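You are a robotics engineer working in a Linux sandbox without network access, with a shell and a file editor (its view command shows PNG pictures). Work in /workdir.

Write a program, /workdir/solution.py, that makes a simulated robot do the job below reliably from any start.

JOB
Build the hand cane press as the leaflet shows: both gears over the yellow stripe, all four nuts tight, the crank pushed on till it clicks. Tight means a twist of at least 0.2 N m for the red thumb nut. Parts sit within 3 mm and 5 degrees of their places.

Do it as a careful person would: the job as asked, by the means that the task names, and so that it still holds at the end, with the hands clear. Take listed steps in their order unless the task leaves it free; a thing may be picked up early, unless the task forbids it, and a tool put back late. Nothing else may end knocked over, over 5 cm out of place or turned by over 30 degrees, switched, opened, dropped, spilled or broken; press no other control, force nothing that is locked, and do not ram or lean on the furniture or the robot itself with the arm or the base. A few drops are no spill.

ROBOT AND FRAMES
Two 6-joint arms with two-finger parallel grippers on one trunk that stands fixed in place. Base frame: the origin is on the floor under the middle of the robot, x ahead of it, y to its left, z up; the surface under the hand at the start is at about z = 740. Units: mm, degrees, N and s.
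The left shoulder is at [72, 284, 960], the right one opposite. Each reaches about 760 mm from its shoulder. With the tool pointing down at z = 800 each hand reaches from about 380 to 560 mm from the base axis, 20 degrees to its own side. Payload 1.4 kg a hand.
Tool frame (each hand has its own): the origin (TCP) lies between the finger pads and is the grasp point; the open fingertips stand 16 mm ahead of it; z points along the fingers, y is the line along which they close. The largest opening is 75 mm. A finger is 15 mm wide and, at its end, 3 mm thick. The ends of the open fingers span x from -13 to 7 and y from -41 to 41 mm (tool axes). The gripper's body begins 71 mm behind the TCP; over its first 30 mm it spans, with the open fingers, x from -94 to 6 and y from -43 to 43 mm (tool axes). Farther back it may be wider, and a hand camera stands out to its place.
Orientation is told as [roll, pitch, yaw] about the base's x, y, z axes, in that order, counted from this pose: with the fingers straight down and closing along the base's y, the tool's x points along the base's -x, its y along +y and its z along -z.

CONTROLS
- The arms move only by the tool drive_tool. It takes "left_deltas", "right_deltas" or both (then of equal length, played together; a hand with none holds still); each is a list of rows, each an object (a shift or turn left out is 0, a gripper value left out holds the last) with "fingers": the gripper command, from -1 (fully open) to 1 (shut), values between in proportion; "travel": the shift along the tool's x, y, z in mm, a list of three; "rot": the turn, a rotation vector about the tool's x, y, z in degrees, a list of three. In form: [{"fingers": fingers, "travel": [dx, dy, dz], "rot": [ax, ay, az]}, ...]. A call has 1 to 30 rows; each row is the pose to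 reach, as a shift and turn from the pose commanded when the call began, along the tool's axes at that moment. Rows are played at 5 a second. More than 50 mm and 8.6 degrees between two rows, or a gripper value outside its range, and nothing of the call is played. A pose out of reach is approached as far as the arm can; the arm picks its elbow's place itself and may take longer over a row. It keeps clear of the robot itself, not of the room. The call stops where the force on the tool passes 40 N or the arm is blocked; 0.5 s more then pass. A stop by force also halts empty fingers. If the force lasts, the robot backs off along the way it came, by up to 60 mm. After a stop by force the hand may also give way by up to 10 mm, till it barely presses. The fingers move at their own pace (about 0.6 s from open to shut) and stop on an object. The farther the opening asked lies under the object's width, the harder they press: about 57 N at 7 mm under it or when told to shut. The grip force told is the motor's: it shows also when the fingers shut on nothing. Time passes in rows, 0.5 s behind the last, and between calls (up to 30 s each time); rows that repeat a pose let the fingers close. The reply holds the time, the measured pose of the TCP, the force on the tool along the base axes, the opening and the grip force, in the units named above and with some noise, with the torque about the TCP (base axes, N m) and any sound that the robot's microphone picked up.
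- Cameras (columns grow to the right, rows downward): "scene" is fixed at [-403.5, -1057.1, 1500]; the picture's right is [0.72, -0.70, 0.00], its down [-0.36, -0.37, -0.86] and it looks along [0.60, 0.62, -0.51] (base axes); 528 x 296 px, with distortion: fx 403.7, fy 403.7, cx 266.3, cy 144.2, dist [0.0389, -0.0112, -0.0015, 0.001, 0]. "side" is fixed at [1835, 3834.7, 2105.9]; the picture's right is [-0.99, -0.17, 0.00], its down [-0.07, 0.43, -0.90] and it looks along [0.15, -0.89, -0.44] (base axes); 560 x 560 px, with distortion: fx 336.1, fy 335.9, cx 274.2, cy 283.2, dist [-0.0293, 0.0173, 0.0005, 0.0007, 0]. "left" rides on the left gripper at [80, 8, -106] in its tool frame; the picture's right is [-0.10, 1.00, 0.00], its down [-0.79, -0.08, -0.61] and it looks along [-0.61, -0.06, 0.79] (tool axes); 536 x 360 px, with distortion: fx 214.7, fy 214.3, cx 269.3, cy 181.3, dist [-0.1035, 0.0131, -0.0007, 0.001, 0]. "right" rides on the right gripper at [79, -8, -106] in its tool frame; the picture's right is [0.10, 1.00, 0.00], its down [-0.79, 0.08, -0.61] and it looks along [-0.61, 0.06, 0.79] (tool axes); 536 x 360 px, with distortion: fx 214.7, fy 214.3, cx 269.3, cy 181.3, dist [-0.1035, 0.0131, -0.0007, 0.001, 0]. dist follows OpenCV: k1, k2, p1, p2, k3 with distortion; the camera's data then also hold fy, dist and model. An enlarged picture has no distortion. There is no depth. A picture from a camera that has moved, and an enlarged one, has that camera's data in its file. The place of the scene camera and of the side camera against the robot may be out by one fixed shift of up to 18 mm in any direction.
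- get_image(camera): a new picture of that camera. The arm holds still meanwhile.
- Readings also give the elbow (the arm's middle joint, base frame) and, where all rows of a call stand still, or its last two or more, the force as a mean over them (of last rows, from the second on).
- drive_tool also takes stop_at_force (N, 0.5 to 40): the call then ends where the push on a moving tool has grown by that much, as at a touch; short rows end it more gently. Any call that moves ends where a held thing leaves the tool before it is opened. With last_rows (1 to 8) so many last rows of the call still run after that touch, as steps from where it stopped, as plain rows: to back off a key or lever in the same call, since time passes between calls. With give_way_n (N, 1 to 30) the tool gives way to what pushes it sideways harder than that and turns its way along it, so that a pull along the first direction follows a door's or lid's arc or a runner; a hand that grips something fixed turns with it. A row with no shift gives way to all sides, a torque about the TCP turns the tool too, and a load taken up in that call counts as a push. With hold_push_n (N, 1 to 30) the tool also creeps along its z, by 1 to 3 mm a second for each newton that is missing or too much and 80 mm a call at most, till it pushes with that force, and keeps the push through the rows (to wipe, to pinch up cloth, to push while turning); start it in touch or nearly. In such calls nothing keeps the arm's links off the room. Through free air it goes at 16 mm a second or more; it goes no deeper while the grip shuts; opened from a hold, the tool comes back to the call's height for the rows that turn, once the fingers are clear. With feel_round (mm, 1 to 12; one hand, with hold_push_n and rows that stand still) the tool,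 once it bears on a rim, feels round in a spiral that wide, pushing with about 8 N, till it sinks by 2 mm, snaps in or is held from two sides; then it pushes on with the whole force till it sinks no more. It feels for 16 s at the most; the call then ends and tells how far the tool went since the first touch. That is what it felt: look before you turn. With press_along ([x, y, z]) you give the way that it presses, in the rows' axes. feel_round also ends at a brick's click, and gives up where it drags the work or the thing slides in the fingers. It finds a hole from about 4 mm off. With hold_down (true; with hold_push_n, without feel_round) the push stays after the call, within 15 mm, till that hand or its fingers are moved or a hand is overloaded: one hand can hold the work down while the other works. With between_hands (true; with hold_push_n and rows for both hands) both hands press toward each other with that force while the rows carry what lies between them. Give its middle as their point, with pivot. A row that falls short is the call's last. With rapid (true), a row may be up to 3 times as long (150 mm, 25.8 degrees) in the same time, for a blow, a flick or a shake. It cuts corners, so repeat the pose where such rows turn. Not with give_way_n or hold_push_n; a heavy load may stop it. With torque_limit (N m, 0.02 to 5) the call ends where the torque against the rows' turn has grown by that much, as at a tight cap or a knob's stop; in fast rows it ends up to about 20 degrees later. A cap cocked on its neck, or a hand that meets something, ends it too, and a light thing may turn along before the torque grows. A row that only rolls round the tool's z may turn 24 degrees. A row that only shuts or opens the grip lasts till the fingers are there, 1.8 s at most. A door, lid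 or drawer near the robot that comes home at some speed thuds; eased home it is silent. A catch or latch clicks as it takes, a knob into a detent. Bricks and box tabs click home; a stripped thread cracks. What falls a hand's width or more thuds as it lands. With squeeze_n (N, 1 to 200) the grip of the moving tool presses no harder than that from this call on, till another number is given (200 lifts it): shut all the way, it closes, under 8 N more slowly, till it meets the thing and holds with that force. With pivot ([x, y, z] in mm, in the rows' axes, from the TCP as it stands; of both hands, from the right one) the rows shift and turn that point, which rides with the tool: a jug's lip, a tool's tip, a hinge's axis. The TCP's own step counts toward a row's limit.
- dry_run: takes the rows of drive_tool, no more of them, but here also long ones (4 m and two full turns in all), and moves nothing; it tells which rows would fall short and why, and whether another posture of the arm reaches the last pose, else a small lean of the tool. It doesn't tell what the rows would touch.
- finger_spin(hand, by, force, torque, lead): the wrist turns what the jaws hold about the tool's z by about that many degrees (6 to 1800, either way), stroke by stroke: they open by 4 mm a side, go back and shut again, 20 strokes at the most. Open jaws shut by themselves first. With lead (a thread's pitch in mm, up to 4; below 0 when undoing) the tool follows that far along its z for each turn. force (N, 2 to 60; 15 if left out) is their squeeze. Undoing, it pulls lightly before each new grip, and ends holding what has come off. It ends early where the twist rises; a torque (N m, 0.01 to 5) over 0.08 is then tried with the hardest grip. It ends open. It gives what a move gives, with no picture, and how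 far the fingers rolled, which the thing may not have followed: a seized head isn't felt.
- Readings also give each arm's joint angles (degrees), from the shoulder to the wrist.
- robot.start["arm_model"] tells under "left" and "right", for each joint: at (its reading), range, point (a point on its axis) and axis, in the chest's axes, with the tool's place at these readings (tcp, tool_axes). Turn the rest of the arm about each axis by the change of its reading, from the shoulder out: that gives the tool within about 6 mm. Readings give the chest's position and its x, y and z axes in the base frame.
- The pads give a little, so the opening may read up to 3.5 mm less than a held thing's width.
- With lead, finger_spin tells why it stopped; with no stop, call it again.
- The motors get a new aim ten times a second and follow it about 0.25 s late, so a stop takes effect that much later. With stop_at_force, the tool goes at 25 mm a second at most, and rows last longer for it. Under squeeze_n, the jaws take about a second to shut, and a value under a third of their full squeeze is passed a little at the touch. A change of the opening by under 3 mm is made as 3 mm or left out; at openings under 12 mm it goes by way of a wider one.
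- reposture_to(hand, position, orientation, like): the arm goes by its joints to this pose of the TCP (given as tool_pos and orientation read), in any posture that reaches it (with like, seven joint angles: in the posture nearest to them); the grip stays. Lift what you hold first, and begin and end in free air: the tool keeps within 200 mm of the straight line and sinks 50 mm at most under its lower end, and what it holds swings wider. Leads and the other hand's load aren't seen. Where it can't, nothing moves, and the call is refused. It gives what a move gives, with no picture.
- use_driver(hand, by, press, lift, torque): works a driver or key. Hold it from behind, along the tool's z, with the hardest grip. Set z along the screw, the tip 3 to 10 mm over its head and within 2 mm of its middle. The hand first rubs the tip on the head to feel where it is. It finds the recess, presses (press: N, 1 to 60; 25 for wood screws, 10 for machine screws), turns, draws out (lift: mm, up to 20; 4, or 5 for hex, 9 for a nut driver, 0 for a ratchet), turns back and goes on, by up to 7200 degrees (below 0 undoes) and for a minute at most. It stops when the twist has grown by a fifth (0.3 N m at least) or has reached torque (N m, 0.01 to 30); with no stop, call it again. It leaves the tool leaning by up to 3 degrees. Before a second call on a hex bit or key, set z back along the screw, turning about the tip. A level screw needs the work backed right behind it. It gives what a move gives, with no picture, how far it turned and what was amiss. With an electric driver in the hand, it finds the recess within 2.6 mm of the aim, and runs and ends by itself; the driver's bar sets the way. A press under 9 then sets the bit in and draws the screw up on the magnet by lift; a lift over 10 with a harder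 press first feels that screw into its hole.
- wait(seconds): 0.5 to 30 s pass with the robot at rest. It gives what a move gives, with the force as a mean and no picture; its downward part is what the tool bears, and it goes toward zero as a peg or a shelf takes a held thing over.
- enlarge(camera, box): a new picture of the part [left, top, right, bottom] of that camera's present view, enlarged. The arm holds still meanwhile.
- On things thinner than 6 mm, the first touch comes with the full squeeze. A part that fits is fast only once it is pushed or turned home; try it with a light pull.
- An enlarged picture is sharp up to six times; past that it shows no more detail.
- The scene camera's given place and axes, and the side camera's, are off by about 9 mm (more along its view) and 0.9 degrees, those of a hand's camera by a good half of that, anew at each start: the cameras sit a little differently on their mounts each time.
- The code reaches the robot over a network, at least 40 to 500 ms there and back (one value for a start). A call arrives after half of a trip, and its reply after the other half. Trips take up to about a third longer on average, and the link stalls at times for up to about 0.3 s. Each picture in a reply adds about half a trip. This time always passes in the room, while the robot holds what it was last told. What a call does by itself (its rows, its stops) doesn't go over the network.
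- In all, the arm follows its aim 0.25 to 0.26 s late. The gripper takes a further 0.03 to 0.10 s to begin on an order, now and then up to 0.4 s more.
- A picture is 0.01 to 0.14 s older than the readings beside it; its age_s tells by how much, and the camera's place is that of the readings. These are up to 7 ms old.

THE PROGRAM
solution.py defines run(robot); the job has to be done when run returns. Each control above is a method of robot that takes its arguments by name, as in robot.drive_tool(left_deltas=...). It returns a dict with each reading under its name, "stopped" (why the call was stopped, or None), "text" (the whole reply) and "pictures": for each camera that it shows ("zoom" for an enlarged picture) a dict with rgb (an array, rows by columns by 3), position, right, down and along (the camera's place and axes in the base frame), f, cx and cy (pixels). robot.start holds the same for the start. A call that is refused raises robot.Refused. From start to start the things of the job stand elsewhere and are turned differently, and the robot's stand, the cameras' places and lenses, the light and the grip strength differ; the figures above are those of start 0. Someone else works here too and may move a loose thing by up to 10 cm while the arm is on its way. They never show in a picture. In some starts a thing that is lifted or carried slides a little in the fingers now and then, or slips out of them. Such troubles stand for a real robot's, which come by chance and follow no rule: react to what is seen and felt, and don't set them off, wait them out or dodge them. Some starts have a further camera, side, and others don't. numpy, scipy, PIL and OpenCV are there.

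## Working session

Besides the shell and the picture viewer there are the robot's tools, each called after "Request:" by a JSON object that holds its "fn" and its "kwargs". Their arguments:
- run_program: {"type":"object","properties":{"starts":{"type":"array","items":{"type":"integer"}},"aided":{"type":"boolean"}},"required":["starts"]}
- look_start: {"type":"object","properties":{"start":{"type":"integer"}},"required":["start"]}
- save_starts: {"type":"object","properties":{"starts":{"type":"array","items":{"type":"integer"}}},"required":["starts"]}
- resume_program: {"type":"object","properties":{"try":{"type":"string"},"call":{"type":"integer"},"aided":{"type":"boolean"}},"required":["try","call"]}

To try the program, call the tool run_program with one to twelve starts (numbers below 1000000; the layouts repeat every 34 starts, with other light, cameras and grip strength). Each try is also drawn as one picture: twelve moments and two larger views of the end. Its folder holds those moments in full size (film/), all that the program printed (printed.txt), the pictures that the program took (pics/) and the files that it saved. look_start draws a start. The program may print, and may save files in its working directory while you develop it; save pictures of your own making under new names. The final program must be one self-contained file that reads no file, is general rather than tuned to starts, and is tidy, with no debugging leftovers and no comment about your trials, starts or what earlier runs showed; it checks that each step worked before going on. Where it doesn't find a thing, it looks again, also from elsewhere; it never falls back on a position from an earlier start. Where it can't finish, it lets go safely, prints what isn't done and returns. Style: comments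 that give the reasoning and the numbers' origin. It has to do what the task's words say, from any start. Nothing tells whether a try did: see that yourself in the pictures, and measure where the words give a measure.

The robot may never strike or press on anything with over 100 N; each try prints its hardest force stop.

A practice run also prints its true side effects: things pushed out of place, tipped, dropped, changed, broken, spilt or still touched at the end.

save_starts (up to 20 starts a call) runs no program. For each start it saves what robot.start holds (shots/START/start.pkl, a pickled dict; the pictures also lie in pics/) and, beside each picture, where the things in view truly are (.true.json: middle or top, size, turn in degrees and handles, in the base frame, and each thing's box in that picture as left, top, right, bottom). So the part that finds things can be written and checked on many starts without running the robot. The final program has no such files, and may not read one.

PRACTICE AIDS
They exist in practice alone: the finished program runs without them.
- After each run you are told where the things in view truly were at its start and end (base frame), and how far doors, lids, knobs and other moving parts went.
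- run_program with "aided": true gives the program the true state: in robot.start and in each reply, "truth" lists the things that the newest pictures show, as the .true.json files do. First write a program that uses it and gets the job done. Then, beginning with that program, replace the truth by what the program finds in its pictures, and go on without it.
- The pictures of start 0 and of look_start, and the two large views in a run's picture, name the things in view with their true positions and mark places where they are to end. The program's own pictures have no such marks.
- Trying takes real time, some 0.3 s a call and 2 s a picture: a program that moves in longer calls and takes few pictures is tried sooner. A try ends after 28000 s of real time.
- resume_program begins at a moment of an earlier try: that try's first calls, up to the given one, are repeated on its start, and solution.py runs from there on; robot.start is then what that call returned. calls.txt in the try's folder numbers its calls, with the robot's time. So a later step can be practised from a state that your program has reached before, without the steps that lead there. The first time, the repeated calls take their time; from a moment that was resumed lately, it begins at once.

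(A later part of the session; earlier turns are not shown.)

```bash
cd /workdir && ls && wc -l src/* && cat src/92_handle.py
```

```text
__pycache__
exp
pics
runs
shots
solution.py
src
start0
tools
view
    11 src/00_head.py
    88 src/10_geom.py
   142 src/20_shape.py
    95 src/30_kin.py
   107 src/40_models.py
   235 src/50_vision.py
   256 src/60_hand.py
    64 src/70_kinds.py
   255 src/75_find.py
   138 src/80_grips.py
   214 src/85_plan.py
   207 src/90_bench.py
   267 src/92_handle.py
   351 src/95_job.py
  2430 total
# ----------------------------------------------------------------------------
# Taking parts up and putting them down
# ----------------------------------------------------------------------------
class Handler(Bench):
    def relocate(self, picture, part, thorough):
        """Corrects a loose part's pose by a picture; False if it isn't there."""
        kind, screens = part.kind, self.world.screens(part)
        if not picture.shows(part.middle[None])[0] and not thorough:
            return False
        # From another posture the arm's errors shift things by up to 15 mm.
        T = guesses(picture, kind.shape, kind.colour, part.pose[None], 15 / kind.shape.radius, 1, 0.06)[0]
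        ray = T[:3, 3] - picture.eye
        T[:3, 3] -= ray * self.world.hovering(kind, T) / ray[2]
        stiffness = springs((10, 10, 3), 6 if kind.leans else (0.6, 0.6, 6))
        starts = [T, part.pose] + [T @ shift(x=x) for x in (-6, 6) if kind in ROLLERS]
        score, share, T = best_fit(picture, kind, starts if thorough else [T], stiffness, 4, screens)
        if thorough and score < GOOD_FIT and kind not in ROLLERS:
            other = recognise(picture, kind, picture.project(part.middle)[0], screens)[1]
            rival = (0,) if other is None else best_fit(picture, kind, [other], springs(3, 3), 2, screens)
            if rival[0] > score + 0.03 and rival[1] > 0.3:
                score, share, T = rival
        if score < FAIR_FIT + 0.06 * (not thorough) or share < 0.3:
            # Behind its neighbours it can't be checked; the fingers will tell.
            return thorough and outline_likeness(picture, kind, part.pose, screens)[1] < 0.4
        part.rise = self.world.hovering(kind, T)
        part.pose = shift(z=-part.rise) @ T
        return True

    def inspect(self, hand, part):
        """A close look at a part and its neighbours. If the part has gone, it is struck off."""
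        world = self.world
        near = [p for p in world.parts if p is not part and not p.fitted and p.kind not in ROLLERS
                and norm(p.middle - part.middle) < 45 + p.kind.shape.radius + min(part.kind.shape.radius, 30)]
        if near:
            picture = hand.look(np.vstack([apply(p.pose, p.kind.shape.probes) for p in near]), 15)
            for other in near:
                self.relocate(picture, other, False)
        if self.relocate(hand.look(apply(part.pose, part.kind.shape.probes), 24), part, True):
            return True
        world.parts.remove(part)
        self.search(part.middle)
        return False

    def search(self, point):
        """Looks for missing parts round a point, first with the hand that is nearer."""
        side = 1 if point[1] > 0 else -1
        for hand, turned in ((self.hands[side], 0), (self.hands[side], 30 * side), (self.hands[-side], 0)):
            picture = self.overview(hand, point, turned, margin=170)
            if picture is not None and self.note_parts([picture]):
                return True
        return False

    def take(self, part, side, onward):
        """Picks a part up. onward: what each grip, on each twin, will cost later. Returns the grip and twin."""
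        hand, kind, world = self.hands[side], part.kind, self.world
        later = onward.min(1) + kind.grip_costs
        for looks in range(4):
            costs, tools, spans = world.pick_costs(side, part, later)
            costs += later[:, None]
            if looks:
                costs += (3 - np.einsum('ijkl,kl->ij', tools[..., :3, :3], hand.tool[:3, :3])) * 4      # rather stay as it is
            if costs.min() == np.inf:
                return None
            i, j = np.unravel_index(costs.argmin(), costs.shape)
            tool, step = tools[i, j], gap(hand.tool, lifted(tools[i, j], HOVER))
            openings = np.minimum(spans[i, j] + 2 * PLAY + np.arange(0, 45, 2), WIDEST)
            if looks and norm(step[:3]) < 25 and norm(step[3:]) < 20 or looks == 3:
                break
            # The wider the fingers stand, the more the camera sees.
            clear = world.clearance(side, np.tile(lifted(tool, HOVER), (len(openings), 1, 1)), openings, world.solids())
            if not self.travel(hand, joints(side, lifted(tool, HOVER)), openings[(clear + openings / 100).argmax()]):
                return world.missed.append((side, tool))
            if not self.inspect(hand, part):
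                return None
        # The fingers go down halfway between the part and its neighbours.
        clear = world.clearance(side, np.tile(tool, (8, 1, 1)), openings[:8], world.solids(part))
        opening = openings[np.minimum(clear + 1.5, (openings[:8] - spans[i, j]) / 2).argmax()]
        tool, seen = shift(z=part.rise) @ tool, shift(z=part.rise) @ part.pose
        hand.glide(lifted(tool, HOVER), opening=opening)
        down = hand.glide(tool, 10) and hand.settle(tool, 2.5, 3) < (7 if kind in ROLLERS else 4.5)
        if down:
            hand.grip(0)
        if not down or not -5 < hand.opening - kind.widths[i] < 4.5:
            hand.grip(opening)
            hand.glide(lifted(hand.tool, HOVER), 10)
            return world.missed.append((side, tool))
        j = onward[i].argmin()
        hand.part, hand.width, hand.weight, hand.slipped_at = part, hand.opening, kind.weight, part.middle
        hand.held = inv(hand.tool) @ seen @ kind.twins[costs[i].argmin()] @ inv(kind.twins[j])
        hand.held = hand.squared(hand.held, inv(kind.grips[i, j]))
        above = shift(z=HOVER) @ hand.tool
        if not hand.glide(above, 12):      # at full reach, a roller's weight may make the arm lag so far that it stops
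            hand.glide(above, 6)
        self.check_hold(hand, mm=3)
        return i, j

    def check_hold(self, hand, press=None, mm=1.0):
        """Looks how the part lies in the fingers, expecting it within so many mm. False if it doesn't show there."""
        kind, held = hand.part.kind, hand.held
        picture = hand.look(apply(hand.tool @ held, kind.shape.probes), 8)
        tool, screens = hand.tool, self.world.screens(hand.part, press)

        def fitted(starts, mm):
            # The pads fix it across them; along them it may slide and swing.
            stiffness = springs((mm, 0.7, mm), 2 * mm if kind is NUT else (1.5, 2 * mm, 1.5), tool[:3, :3])
            score, share, T = best_fit(picture, kind, starts, stiffness, 2 + mm, screens)
            return score * (share > 0.2 and hand.touches(kind.shape, inv(tool) @ T)), T

        score, found = fitted([tool @ held], mm)
        if score < GOOD_FIT and outline_likeness(picture, kind, tool @ held, screens)[1] > 0.3:
            swings = np.arange(-5, 6) * (4 if kind.shape.radius > 45 else 8)
            swung = np.array([tool @ shift(z=z) @ turn('y', a) @ held for a in swings for z in (0, 6, 12)])
            starts = guesses(picture, kind.shape, kind.colour, swung, 8 / kind.shape.radius, 3, 0.05)
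            starts = [tool @ shift(y=-(inv(tool) @ T @ inv(held))[1, 3]) @ inv(tool) @ T for T in starts]
            for rival, other in [fitted([T], 3) for T in starts + [tool @ shift(x=x) @ held for x in (-5, 0, 5)]]:
                if rival - 0.05 > score:
                    score, found = rival - 0.05, other
        if score > 0.45:
            if kind is NUT:      # how its ribs stand is of no account
                found[:3, :3] = least_turn(tool[:3, :3] @ held[:3, 2], found[:3, 2]) @ tool[:3, :3] @ held[:3, :3]
            hand.held = inv(tool) @ found
        return score > 0.45

    def let_go(self, hand, play=PLAY):
        hand.relax()
        hand.grip(min(hand.width + 2 + 2 * play, WIDEST))
        hand.part = None

    def put_down(self, hand, T):
        """Sets the held part on the table at pose T."""
        part = hand.part
        if not self.travel(hand, joints(hand.side, shift(z=HOVER) @ T @ inv(hand.held))):
            raise Mishap('the arm was stopped on its way')
        self.check_hold(hand)
        tool = T @ inv(hand.held)
        hand.glide(shift(z=3) @ tool, 10)
        hand.weight = 0.0
        hand.glide(shift(z=-3) @ tool)      # a little too low, so that it surely rests
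        part.pose = shift(z=-self.world.hovering(part.kind, hand.tool @ hand.held)) @ hand.tool @ hand.held
        self.let_go(hand)
        hand.glide(lifted(tool, HOVER), 12)

    def empty_hands(self):
        """After a mishap: puts down what a hand still holds, and looks for what it has lost."""
        world = self.world
        for side, hand in self.hands.items():
            if not hand.back_out() and hand.part:      # the part is stuck in the press
                hand.relax()
                hand.part.pose = hand.tool @ hand.held
                self.let_go(hand, 3)
                hand.glide(hand.tool @ shift(z=-50), 10)
            part = hand.part
            if part and (self.check_hold(hand) or hand.opening > 4):
                poses, costs = world.resting_places(part.kind, world.solids(part))
                poses, costs = np.vstack([[part.pose], *poses]), np.r_[0, costs.ravel()]      # or back where it lay
                if part.kind in ROLLERS:      # anywhere but in its cradles it might roll off the table
                    poses, costs = poses[:1], costs[:1]
                poses = (poses[:, None] @ part.kind.twins).reshape(-1, 4, 4)
                tools = poses @ inv(hand.held)
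                costs = np.repeat(costs, len(part.kind.twins)) + world.reach_costs(side, tools, TABLE_Z - 20)
                best = np.argsort(costs)[:300]
                costs = costs[best] - world.clearance(side, tools[best], hand.opening + 2 * PLAY, world.solids(part))
                if costs.min() == np.inf:
                    raise Unfinished(f'there is nowhere to put the {part.kind.name} down')
                self.put_down(hand, poses[best[costs.argmin()]])
            elif part:
                hand.part, hand.weight = None, 0.0
                world.parts.remove(part)
                self.search(np.r_[hand.slipped_at[:2], TABLE_Z + BOARD])

    def move(self, part, ends, keep_out=(), worth=np.inf):
        """Carries a part to a spot from which it is better taken; False if there is no way to that costs less than worth."""
        starts = {side: self.world.pick_costs(side, part)[0] for side in self.hands}
        stop = self.world.stopover(part, starts, ends, keep_out)
        if stop is None or stop[0] > worth:
            return False
        _, side, T, there = stop
        if self.take(part, side, there):
            self.put_down(self.hands[side], T)
        return True

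    def unblock(self, part, ends):
        """Moves away a neighbour that keeps the hands from a part. ends gives a kind's grip costs for fitting."""
        world = self.world
        near = [p for p in world.parts if p is not part and not p.fitted and p.kind not in ROLLERS
                and norm(p.middle - part.middle) < p.kind.shape.radius + part.kind.shape.radius + 50]
        near.sort(key=lambda p: min(world.pick_costs(side, part, without=p)[0].min() for side in self.hands))
        room_for_it = (Shape([box((-60, 60), (-60, 60), (-30, 30))], pitch=40), pose(part.middle))
        return any(self.move(p, ends(p.kind), [room_for_it]) for p in near)

    # -- drawing the frame near --------------------------------------------------
    def draw_near(self, ends, within=15):
        """Slides the frame along the lane between the boards, to where both hands can reach into it."""
        world, bench = self.world, self.stands[0]
        ways = np.arange(0, 261, 5)
        middles = apply(bench, ways[:, None] * -Y_AXIS)
        way = ways[(middles[:, 0] > 427) & (world.ground.within(world.ground.table, middles) > 70)].max(initial=0)
        goal, lane = bench @ shift(y=-way), Shape([box((-108, 108), (-88 - way, 0), (0, 50))], pitch=40)
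        if norm(gap(world.press, goal)[:3]) < within:
            return
        for _ in range(10):
            blocking = [p for p in world.parts if not p.fitted
                        and lane.distance(apply(inv(bench) @ p.pose, p.kind.shape.corners)).min() < 0]
            if not any(self.move(p, ends(p.kind, goal), [(lane, bench), (FRAME, goal)]) for p in blocking):
                break
        for splay in (12, 18, 15):
            self.drag(goal, splay)
            self.review_frame()
            if norm(gap(world.press, goal)[:3]) < within:
                break

    def review_frame(self):
        """Finds out where the frame stands after it has moved."""
        self.stands.append(self.world.press)
        if not any([self.view_frame(hand, *view) for hand in self.hands.values() for view in ((20, 50, 0), (60, 45, 0))]):
            raise Unfinished('the press frame was lost from sight')

    def drag(self, goal, splay):
        """Each hand pinches a pier, the low pillar at the front of a cheek, and they draw the frame to the goal.

        The hands point inward by splay degrees, or they would be too close to each other.
        """
        world, start, hands = self.world, self.world.press, list(self.hands.values())
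        grips, stands = [], np.array([start, *line(start, goal, 30, 5)])
        for hand in hands:
            across = rot('z', -hand.side * splay) @ X_AXIS
            options = np.array([T for T, _, _ in pinches((-hand.side * CHEEK_X, -60, 62), across, -UP, 15, range(20, 71, 5), [0])])
            tools = stands[:, None] @ options
            costs = strain(hand.slack(tools)).max(0) + tightness(world.clearance(hand.side, tools[0], 42, world.solids()))
            if costs.min() == np.inf:
                return
            grips.append(options[costs.argmin()])
        arrived = []
        for hand, grip in zip(hands, grips):
            self.arch(hand, joints(hand.side, start @ grip @ shift(z=-60)), 50)
            picture = hand.look(apply(start, FRAME.probes))
            seen, score = self.fit_frame(picture, start, 6, (16, 10, 6, 4))
            arrived.append(score > 0.45 and hand.glide(seen @ grip, 12, 42) and norm(gap(hand.tool, seen @ grip)[:3]) < 5)
        if all(arrived):
            for hand in hands:
                hand.grip(0)
            self.pull(hands, goal)
        drive_both(hands, [[hand.q] * 3 for hand in hands], (44, 44))
        drive_both(hands, [hand.led(hand.straight(hand.tool, shift(z=30) @ hand.tool @ shift(z=-50), 15)) for hand in hands])

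    def pull(self, hands, goal):
        aim = self.world.press
        grips = [inv(aim) @ hand.tool for hand in hands]
        pinched, leads = np.array([grip[:3, 3] for grip in grips]), np.zeros((2, 3))
        for _ in range(int(norm(gap(aim, goal)[:3]) / 12) + 10):
            # The arms give some 25 mm before the frame slides, so each aim leads by what its hand has lagged.
            # Across the lane they share one lead, so that they don't work against each other.
            lags = apply(inv(aim), [hand.tool[:3, 3] for hand in hands]) - pinched
            lags[:, 0], lags[:, 2] = lags[:, 0].mean(), 0
            if np.allclose(aim, goal) and norm(lags).max() < 4 or norm(leads).max() > 55:
                break
            leads, aim = leads - 0.6 * lags, line(aim, goal, 12, 2)[0]
            if not drive_both(hands, [[joints(hand.side, aim @ shift(*lead) @ grip)] for hand, grip, lead in zip(hands, grips, leads)]):
                break
        # The arms must stop pulling before the fingers open, or they would spring away.
        drive_both(hands, [[hand.q] * 2 for hand in hands])
        tools = np.array([hand.tool[:3, 3] for hand in hands])
        across, before = tools[1] - tools[0], pinched[1] - pinched[0]
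        R = rot('z', np.degrees(np.arctan2(across[1], across[0]) - np.arctan2(before[1], before[0])))
        self.world.press = pose(np.r_[(tools.mean(0) - R @ pinched.mean(0))[:2], TABLE_Z], R)
```

```bash
cd /workdir && cat src/60_hand.py src/90_bench.py
```

```text
# ----------------------------------------------------------------------------
# One arm with its gripper and camera. All poses here are true ones, as far as
# they are known; the motors' readings differ from them by self.error(q).
# ----------------------------------------------------------------------------
WIDEST = 75.0
# How far each joint's aim has to lead before friction lets it move, in degrees (from the readings).
DEADBAND = np.array([0.3, 0.8, 0.65, 0.6, 0.55, 0.55])
# Shaking the aim to and fro, less each row, leaves the joints in the middle of their dead bands.
# The signs make the joints' effects on the tool partly cancel.
SHAKE = DEADBAND * (1, 1, -1, -1, 1, 1)
FADING = (2.5, -2.2, 1.9, -1.6, 1.3, -1.0, 0.7, 0.0)
GIVE = np.degrees(1 / np.array([80, 80, 80, 10, 10, 10.0]))      # degrees that a joint yields for each N m
FINGER_SHAPES = [Shape([p * (1, s, 1) for p in finger_pieces(0)], pitch=30) for s in (1, -1)]
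BODY_SHAPE = Shape([box((-94, 8), (-45, 45), (-101, -65))], pitch=30)


class Mishap(Exception):
    """A try has gone wrong, but another may work."""


class Hand:
    def __init__(self, robot, name):
        self.robot, self.name, self.side, self.reply = robot, name, SIDES[name], robot.start
        self.optics = robot.start['pictures'][name]
        self.told_mount = inv(self.read_pose()) @ camera_pose(self.optics)
        self.mount = self.told_mount        # the camera in tool axes
        self.gains = np.ones(3)             # the camera's colour correction
        self.offsets = np.zeros(6)          # true joint angles less read ones
        self.bias = np.zeros(6)             # what the aims must lead by at rest, beyond the load's share
        self.weight = 0.0                   # of the load, in N
        self.push = np.zeros(3)             # the force that the load is to press with, in N
        self.command = self.read_pose()
        self.read_q = joints(self.side, self.command)
        self.stopped, self.clicked = None, False
        self.mate = None                    # the other hand
        self.part, self.held = None, None   # what it carries, and that part's pose in tool axes
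        self.width = 0.0                    # the opening when it took that part
        self.slipped_at = None              # where it was when a part last slipped
        self.retreat = []                   # tool poses that lead out of the press, the last one first

    # -- state ---------------------------------------------------------------
    def reading(self, key):
        return np.array(self.reply[f'{self.name}_{key}'], float)

    def read_pose(self):
        axes = Rotation.from_euler('xyz', self.reading('orientation'), degrees=True).as_matrix()
        return pose(self.reading('tool_pos'), axes @ TOOL_DOWN)

    def error(self, q):
        return self.offsets + sag(q)

    def slack(self, tools):
        """Degrees to the nearest joint limit at each tool pose. The elbow swings fast near full reach: it counts a third."""
        q = joints(self.side, tools)
        q -= self.error(q)
        return np.minimum((q - LOWEST) / (1, 1, 3, 1, 1, 1), HIGHEST - q).min(-1)

    @property
    def q(self):
        return self.read_q + self.error(self.read_q)

    def droop(self, q):
        """How far the motors' aim has to lie beyond posture q to bear the load and to push there.

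        The joints are soft, so this pushes straight where an aim beyond the work would bend the wrist.
        """
        force = self.weight * UP + self.push
        if not force.any():
            return self.bias
        point = 14 * UP if self.part is None else self.held[:3, 3]      # the fingertips, or the load's middle
        return self.bias + GIVE * np.degrees(levers(self.side, q, point) @ force / 1000)

    @property
    def tool(self):
        return forward(self.side, self.q)

    @property
    def opening(self):
        return float(self.reading('opening'))

    def note(self, reply, command):
        self.reply, self.command = reply, command
        self.read_q = joints(self.side, self.read_pose())

    def take(self, reply, command):
        self.note(reply, command)
        self.clicked |= any(sound in reply['text'].partition('heard:')[2] for sound in ('click', 'snap'))
        self.stopped = reply['stopped'] or 'out of reach' in reply['text']
        if self.stopped:      # that moves the commands of both arms, by amounts that the reply doesn't tell
            self.mate.reply = reply
            self.mate.resync()
            self.resync()

    # -- motion --------------------------------------------------------------
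    def aim_for(self, q):
        """What the motors are told for a true posture."""
        return np.clip(q - self.error(q) + self.droop(q), LOWEST + (-20, -20, -4, 0.5, 0.5, 0.5), HIGHEST + (20, 5, 5, -0.5, -0.5, -0.5))

    def rows(self, aims, opening=None):
        """drive_tool rows for a list of joint aims, and the command that they end at."""
        poses = forward(self.side, np.array([self.aim_for(q) for q in aims]))
        rows = [{'travel': D[:3, 3].tolist(), 'rot': rotvec(D[:3, :3]).tolist()} for D in inv(self.command) @ poses]
        if opening is not None:
            for row in rows:
                row['fingers'] = float(np.clip(1 - 2 * opening / WIDEST, -1, 1))
        return rows, poses[-1]

    def spaced(self, aims, rapid=False):
        """The aims with more put in between where a row would be too long for drive_tool."""
        last, longer = joints(self.side, self.command), 3 if rapid else 1
        last, out = last + self.error(last) - self.droop(last), []
        for q in aims:
            for n in itertools.count(1):
                steps = np.linspace(last, q, n + 1)
                T = forward(self.side, np.array([self.aim_for(s) for s in steps]))
                if norm(np.diff(T[:, :3, 3], axis=0)).max() < 46 * longer and max(
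                        norm(rotvec(a[:3, :3].T @ b[:3, :3])) for a, b in zip(T, T[1:])) < 7.9 * longer:
                    break
            out += list(steps[1:])
            last = q
        return out

    def play(self, aims, opening=None, **options):
        """Plays joint aims, one a row. False if the robot stopped on the way."""
        aims = self.spaced(aims, options.get('rapid'))
        for i in range(0, len(aims), 30):
            rows, command = self.rows(aims[i:i + 30], opening)
            self.take(self.robot.drive_tool(**{self.name + '_deltas': rows}, **options), command)
            if self.part and (self.opening < self.width - 2.5 or 'left the tool' in str(self.stopped)):
                self.slipped_at, self.width = self.tool[:3, 3], self.opening
                raise Mishap(f'the {self.part.kind.name} slipped')
            if self.stopped:
                return False
        return True

    def led(self, path):
        """Aims for a path of joint angles: each joint that has to move is led by its dead band."""
        aims, stuck = [], self.q
        for q in path:
            moves = np.abs(q - stuck) > 0.12
            aims.append(q + DEADBAND * np.sign(q - stuck) * moves)
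            stuck = np.where(moves, q, stuck)
        return aims

    def straight(self, start, end, mm=25, degrees=5):
        return joints(self.side, np.array(line(start, end, mm, degrees)))

    def glide(self, T, mm=25, opening=None, **options):
        return self.play(self.led(self.straight(self.tool, T, mm)), opening, **options)

    def back_out(self):
        """Leaves the press the way it came. False if it is held back."""
        corners, self.retreat, self.push = [self.tool] + self.retreat[::-1], [], np.zeros(3)
        if len(corners) > 1:
            self.play(self.led(np.vstack([self.straight(a, b, 8) for a, b in zip(corners, corners[1:])])))
        return norm(gap(self.tool, corners[-1])[:3]) < 18

    def settle(self, T, within=1.0, tries=3, fading=FADING):
        """Brings the tool to rest at T by the readings, as near as friction allows. Returns the distance left."""
        q = joints(self.side, T)
        for _ in range(tries):
            if norm(gap(self.tool, T)[:3]) < within or not self.play([q + k * SHAKE for k in fading]):
                break
            self.bias = np.clip(self.bias + 0.45 * (q - self.q), -1.8, 1.8)
        return norm(gap(self.tool, T)[:3])

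    def rattle(self, T, push, shakes=(1.5, -1.5, 1.5, -1.5, 0)):
        """Aims at T, pushes (N) and shakes: the joints don't stick, and what it holds finds a hole 2 mm off."""
        self.push = push
        self.play([joints(self.side, T) + k * SHAKE for k in shakes])
        self.push = np.zeros(3)

    def relax(self):
        """Aims where the arm stands, so that it no longer pushes or carries anything."""
        self.push, self.weight = np.zeros(3), 0.0
        self.play([self.q] * 2)

    @staticmethod
    def squared(held, planned):
        """A part's pose in the hand once the pads have centred it and turned it square to them."""
        R = least_turn(held[:3, :3] @ planned[1, :3], Y_AXIS) @ held[:3, :3]
        pinched = inv(planned)[:3, 3]
        return pose(apply(held, pinched) * (1, 0, 1) - R @ pinched, R)

    def touches(self, shape, held):
        """Whether both pads would bear on a part that lay so in the hand."""
        pads = [box((-12, -6, 0, 6), [side * self.opening / 2], (-6, 0, 5, 10, 15)) for side in (1, -1)]
        return all(shape.distance(apply(inv(held), pad)).min() < 2.5 for pad in pads)

    def grip(self, opening, squeeze=200):
        """Moves the fingers alone; such a row lasts till they are there. A squeeze of 200 N is no limit."""
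        row = {'fingers': float(np.clip(1 - 2 * opening / WIDEST, -1, 1))}
        self.take(self.robot.drive_tool(**{self.name + '_deltas': [row]}, squeeze_n=squeeze), self.command)

    def resync(self):
        """Gives the arm an absolute aim where it stands, so that the command is known again."""
        T = self.read_pose()
        angles = Rotation.from_matrix(T[:3, :3] @ TOOL_DOWN).as_euler('xyz', degrees=True)
        self.note(self.reply, T)
        with contextlib.suppress(self.robot.Refused):
            self.note(self.robot.reposture_to(hand=self.name, position=T[:3, 3].tolist(), orientation=angles.tolist(),
                                              like=self.reading('joint angles').tolist()), T)

    # -- sight ---------------------------------------------------------------
    def screens(self, tool, grown=1.0):
        half = self.opening / 2
        return [(FINGER_SHAPES[0], tool @ shift(y=half), grown), (FINGER_SHAPES[1], tool @ shift(y=-half), grown),
                (BODY_SHAPE, tool, 3.0)]

    def look(self, points=None, margin=15):
        """An enlarged picture round the points with so many mm to spare, or of the whole view."""
        size = np.array(self.optics['rgb'].shape[1::-1])
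        low, high = np.zeros(2), size
        if points is not None:
            X = apply(inv(self.tool @ self.mount), np.atleast_2d(points))
            depth = np.maximum(X[:, 2:], 40)
            x = np.clip(np.vstack([(X[:, :2] + s * margin) / depth for s in (-1, 1)]), -1.5, 1.5)
            r2, (k1, k2) = np.sum(x * x, axis=1, keepdims=True), self.optics['dist'][:2]
            u = x * (1 + k1 * r2 + k2 * r2 ** 2) * self.optics['f'] + (self.optics['cx'], self.optics['cy'])
            low, high = np.clip(u.min(0), 0, size), np.clip(u.max(0), 0, size)
            half = np.maximum((high - low) / 2, (45, 30))      # six times enlarged is the most that is sharp
            middle = np.clip((low + high) / 2, half, size - half)
            low, high = middle - half, middle + half
        data = self.robot.enlarge(camera=self.name, box=[int(round(v)) for v in (*low, *high)])['pictures']['zoom']
        # The picture's own camera pose is fresher than the last reply's readings.
        self.read_q = joints(self.side, camera_pose(data) @ inv(self.told_mount))
        tool = self.tool
        return Picture(data, tool @ self.mount, self.screens(tool), self.gains)

    def find_mount(self):
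        """Learns where the camera truly sits on the hand from where it sees the fingers."""
        fingers = Shape(mirrored(finger_pieces(self.opening), 'y'))
        tool = self.tool
        picture = self.look(apply(tool, fingers.corners[fingers.corners[:, 2] > -50]), 8)
        picture.screens = [(BODY_SHAPE, tool, 3.0)]
        # The mounts are off by some 5 mm and half a degree.
        T, score, _ = fit(picture, fingers, tool, springs(4, 0.5), (24, 16, 10, 6, 4), 'dark', most=600)
        self.mount = inv(T) @ picture.camera
        return score


def drive_both(hands, aims, openings=(None, None), **options):
    """Plays a list of aims for each hand together; the shorter list waits at its end."""
    aims = [hand.spaced(a) for hand, a in zip(hands, aims)]
    count = max(len(a) for a in aims)
    aims = [a + a[-1:] * (count - len(a)) for a in aims]
    for i in range(0, count, 30):
        calls = [hand.rows(a[i:i + 30], o) for hand, a, o in zip(hands, aims, openings)]
        reply = hands[0].robot.drive_tool(**{h.name + '_deltas': rows for h, (rows, _) in zip(hands, calls)}, **options)
        hands[0].note(reply, calls[0][1])
        hands[1].take(reply, calls[1][1])
        if hands[1].stopped:
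            return False
    return True


# ----------------------------------------------------------------------------
# Getting about, and getting to know the bench
# ----------------------------------------------------------------------------
class Unfinished(Exception):
    """A step could not be done."""


def folded(side, yaw):
    """A posture with the hand drawn in, high above the table; yaw counts outward."""
    return np.array([yaw * side, -8, 92, 78, 0, 0.0])


def seek_frame(picture, point):
    """The best (pose, score) for the press frame, turned any way, along the line of sight to a point."""
    poses = np.array([pose(picture.eye + k * (point - picture.eye) - 50 * UP, rot('z', a))
                      for a in range(-180, 180, 6) for k in np.geomspace(0.75, 1.33, 9)])
    fits = [fit(picture, FRAME, T, springs(30, 6), (24, 16, 10, 6), 'green', most=200)
            for T in guesses(picture, FRAME, 'green', poses, 0.5, 10, 0.04)]
    T = max(fits, key=lambda found: found[1])[0]
    return max([fit(picture, FRAME, T @ twin, springs(30, 6), (10, 6, 4), 'green')[:2] for twin in HALF_TURN],
               key=lambda found: found[1])


class Bench:
    """Both hands, and what they have seen."""
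    FRAME_MET = 0.55      # share of the frame's edges that a true fit meets

    def __init__(self, robot):
        self.robot, self.hands = robot, {side: Hand(robot, name) for name, side in SIDES.items()}
        self.hands[1].mate, self.hands[-1].mate = self.hands[-1], self.hands[1]
        self.world = World(self.hands)
        self.stands, self.sightings = [], []      # where the frame has stood; (hand, readings, stand, frame in the camera)

    # -- getting about -------------------------------------------------------
    def travel(self, hand, q, opening=None):
        """To posture q, over the lowest arch that is clear; the other hand gets out of the way first."""
        other = hand.mate
        if np.abs(other.q - folded(other.side, 20)).max() > 6:
            self.arch(other, folded(other.side, 20))
        return self.arch(hand, q, opening) or self.arch(hand, q, opening)

    def arch(self, hand, q, opening=None):
        start, world, best = hand.q, self.world, (-np.inf, None)
        level = max(wrist_point(start)[1], wrist_point(q)[1])
        load = None if hand.part is None else apply(hand.held, hand.part.kind.shape.skin[::4])
        for height in [-np.inf, level] + [h for h in (130, 180, 230, 280, 330, 380) if h > level + 20]:
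            corners = [start, raised(start, height), raised((start + q) / 2, height), raised(q, height), q]
            legs = [np.linspace(a, b, int(np.abs(b - a).max() / 2) + 2)[1:] for a, b in zip(corners, corners[1:])
                    if np.abs(b - a).max() > 0.1] or [q[None]]
            path = np.vstack(legs)
            tools = forward(hand.side, path)
            if world.ground is None:
                clear, spare = np.full(len(path), np.inf), min(height - 200, 0)      # with the wrist this high the hand clears the press
            else:
                # The arm trails its aim and cuts corners, so away from the ends it needs more room.
                way = np.cumsum(norm(np.diff(np.vstack([hand.tool[:3, 3], tools[:, :3, 3]]), axis=0)))
                clear = world.clearance(hand.side, tools, max(hand.opening, opening or 0), world.solids(hand.part), load, 16)
                spare = (clear - np.minimum(0.25 * np.minimum(way, way[-1] - way) - 3, 22)).min()
            if spare > best[0] + 1:
                # Close to anything it goes by short rows, some 70 mm a second, so that a touch is a light one.
                rows = np.convolve(clear < 14, np.ones(3))[1:-1] > 0
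                rows[np.cumsum([len(leg) for leg in legs]) - 1] = True
                best = (spare, [start, *path[rows]])
            if spare >= 0:
                break
        hand.bias *= 0.5      # it holds for one posture only
        return hand.play(best[1][1:-1] + [q + DEADBAND * np.sign(q - best[1][-2])], opening)

    def viewpoint(self, hand, point, distance, heading, dip, roll=0, off=16):
        """The posture nearest to looking at a point from so far along this heading and dip, or None.

        The point then shows off degrees from the tool's z, where the fingers don't hide it.
        """
        a, e, d = [v.ravel() for v in np.meshgrid(np.arange(-100, 101, 10), np.arange(15, 86, 5),
                                                  distance * np.array([0.8, 1, 1.2, 1.45, 1.75]))]
        aim = rot('z', a) @ rot('y', e)
        tools = np.tile(np.eye(4), (len(a), 1, 1))
        tools[:, :3, :3] = aim @ rot('x', roll) @ rot('y', off - 90) @ TOOL_DOWN
        tools[:, :3, 3] = point - d[:, None] * aim[..., 0] - tools[:, :3, :3] @ hand.mount[:3, 3]
        q = joints(hand.side, tools)
        ends = np.array([(0, 45, 16), (0, -45, 16), *box((0, -94), (-65, 65), [-58]), (95, 0, -106), (-44, 0, -200)])
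        ends = ends @ tools[:, :3, :3].transpose(0, 2, 1) + tools[:, None, :3, 3]
        local, bench = apply(inv(self.world.press), ends), apply(inv(self.stands[0]), ends)
        over_press = (np.abs(local[..., 0]) < 170) & (np.abs(local[..., 1]) < 150)
        # High over the loose parts and higher over the press; short of the leaflet, the trunk and the other arm.
        free = ((ends[..., 2] > TABLE_Z + np.where(over_press, 235, 140)) & (bench[..., 1] < 40) & (ends[..., 0] > 185)).all(1)
        free &= (hand.slack(tools) > 8) & (tools[:, 1, 3] * hand.side > -120)
        cost = np.where(free, ((a - heading) / 25) ** 2 + ((e - dip) / 10) ** 2 + (np.log(d / distance) / 0.15) ** 2, np.inf)
        return q[cost.argmin()] if free.any() else None

    # -- the frame as a gauge for the arms -------------------------------------
    def sight_frame(self, hand, picture, T, score):
        """Notes a sighting; then fits the arms' joint offsets and the frame's stands to all sightings."""
        if score < self.FRAME_MET:
            return False
        if not self.stands:
            self.stands.append(T)
        self.sightings.append((hand.side, hand.read_q, len(self.stands) - 1, inv(picture.camera) @ T))

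        def unpack(p):
            return {1: p[:6], -1: p[6:12]}, [pose((x, y, TABLE_Z), rot('z', a)) for x, y, a in p[12:].reshape(-1, 3)]

        def misfit(p):
            offsets, stands = unpack(p)
            # A sighting is good to about 1.5 mm and 0.3 degrees; the offsets are some 2 degrees.
            return np.concatenate([gap(stands[k], forward(side, q + offsets[side] + sag(q)) @ self.hands[side].mount @ C)
                                   / np.repeat((1.5, 0.3), 3) for side, q, k, C in self.sightings] + [p[:12] / 2])

        start = np.concatenate([self.hands[1].offsets, self.hands[-1].offsets] +
                               [(*S[:2, 3], np.degrees(np.arctan2(S[1, 0], S[0, 0]))) for S in self.stands])
        offsets, self.stands = unpack(least_squares(misfit, start, loss='soft_l1', f_scale=2).x)
        for side, offset in offsets.items():
            self.hands[side].offsets = offset
        self.world.press = self.stands[-1]
        return True

    def fit_frame(self, picture, T, mm, reaches):
        """The frame's pose in a picture, expected within so many mm of T, and the share of its edges that were met."""
        screens = [(p.kind.shape, T @ p.pose, 1.0) for p in self.world.parts if p.fitted]
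        return fit(picture, FRAME, T, springs(mm, mm / 5), reaches, 'green', screens, most=700)[:2]

    def view_frame(self, hand, turned, dip, roll):
        """Sights the frame from the front, turned by so many degrees toward the hand's own side."""
        press = self.world.press
        middle, front = apply(press, 70 * UP), np.degrees(np.arctan2(press[1, 1], press[0, 1]))
        q = self.viewpoint(hand, middle, 300, front - turned * hand.side, dip, roll, 22)
        if q is None or not self.travel(hand, q, WIDEST):
            return False
        picture = hand.look(apply(press, FRAME.probes), 25)
        T = guesses(picture, FRAME, 'green', press[None], 0.4, 1, 0.04)[0]
        T, score = self.fit_frame(picture, self.fit_frame(picture, T, 30, (24, 16, 10))[0], 30, (6, 4))
        return self.sight_frame(hand, picture, T, score) or self.sight_frame(hand, picture, *seek_frame(picture, middle))

    def get_bearings(self):
        hands = list(self.hands.values())
        for hand in hands:
            hand.resync()
        drive_both(hands, [[folded(hand.side, -15)] for hand in hands], (WIDEST, WIDEST))
        for hand in hands:
            hand.find_mount()
        for yaw, hand in itertools.product((-15, -40, 10), hands):
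            if self.stands:
                break
            self.travel(hand, folded(hand.side, yaw))
            picture = hand.look()
            stats, middles = cv2.connectedComponentsWithStats((picture.colour('green') > 0.5).astype(np.uint8))[2:]
            points = picture.on_level(middles[1:], TABLE_Z + 50)
            areas = stats[1:, 4] * (norm(points[:, :2]) < 950) * (points[:, 0] > 150)      # within the arms' reach
            for k in np.argsort(-areas)[:2]:
                if areas[k] > 100 and not self.stands:
                    close = hand.look(points[k], 160)
                    self.sight_frame(hand, close, *seek_frame(close, points[k]))
        if not self.stands:
            raise Unfinished('the press frame was not found')
        for hand in hands[::-1]:
            # Views that differ in every joint, so that each offset shows.
            seen = [self.view_frame(hand, *view) for view in ((0, 30, 0), (20, 50, 60), (35, 55, -60), (70, 35, 0), (20, 65, 0))]
            if not any(seen):
                raise Unfinished(f'the {hand.name} camera could not make out the press frame')

    # -- the loose parts -------------------------------------------------------
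    def overview(self, hand, point, turned=0, distance=310, margin=160):
        """A picture of the table round a point, or None if the hand can't get a view of it."""
        toward = point - shoulder(hand.side)
        q = self.viewpoint(hand, point, distance, np.degrees(np.arctan2(toward[1], toward[0])) + turned, 65, 0, 14)
        return hand.look(point, margin) if q is not None and self.travel(hand, q, WIDEST) else None

    def balance(self, hand, picture):
        """Sets a camera's gains by the table top in front of the frame."""
        points = apply(self.stands[0], box(range(-60, 61, 10), range(-200, -94, 10), [0]))
        points = points[picture.shows(points)]
        if len(points) > 20:
            shade = np.median(sample(picture.rgb, picture.project(points)[0][None])[0], axis=0)
            # A saturated channel tells nothing; green is the last to get there but blue.
            hand.gains[:] = TABLE_RGB / shade if shade.max() < 240 else TABLE_RGB[1] / shade[1]

    def tour(self, turned=0, distance=310):
        pictures = []
        for side, hand in self.hands.items():
            for x, y in ((50, -170), (200, -160), (360, -160), (360, 10), (200, 10)):
                picture = self.overview(hand, apply(self.stands[0], (-side * x, y, BOARD)), turned * side, distance)
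                if picture is not None:
                    pictures.append(picture)
                    if x < 100 and len(self.stands) == 1:
                        self.balance(hand, picture)
        return pictures

    def note_parts(self, pictures):
        """Adds to the world the missing parts that the pictures show."""
        world = self.world
        known = [Part(p.kind, world.press @ p.pose if p.fitted else p.pose) for p in world.parts]
        found = find_parts(pictures, world.ground, world.press, known)
        for part in found:
            part.pose = shift(z=-world.hovering(part.kind, part.pose)) @ part.pose
            if part.kind in ROLLERS:
                world.fixtures.append((CRADLES, part.pose))
        world.parts += found
        return found

    def survey(self):
        pictures = self.tour()
        self.world.ground = Ground(pictures, self.stands[0])
        self.note_parts(pictures)
        if len(self.world.parts) < sum(SOUGHT.values()):
            self.note_parts(self.tour(25, 260))
```

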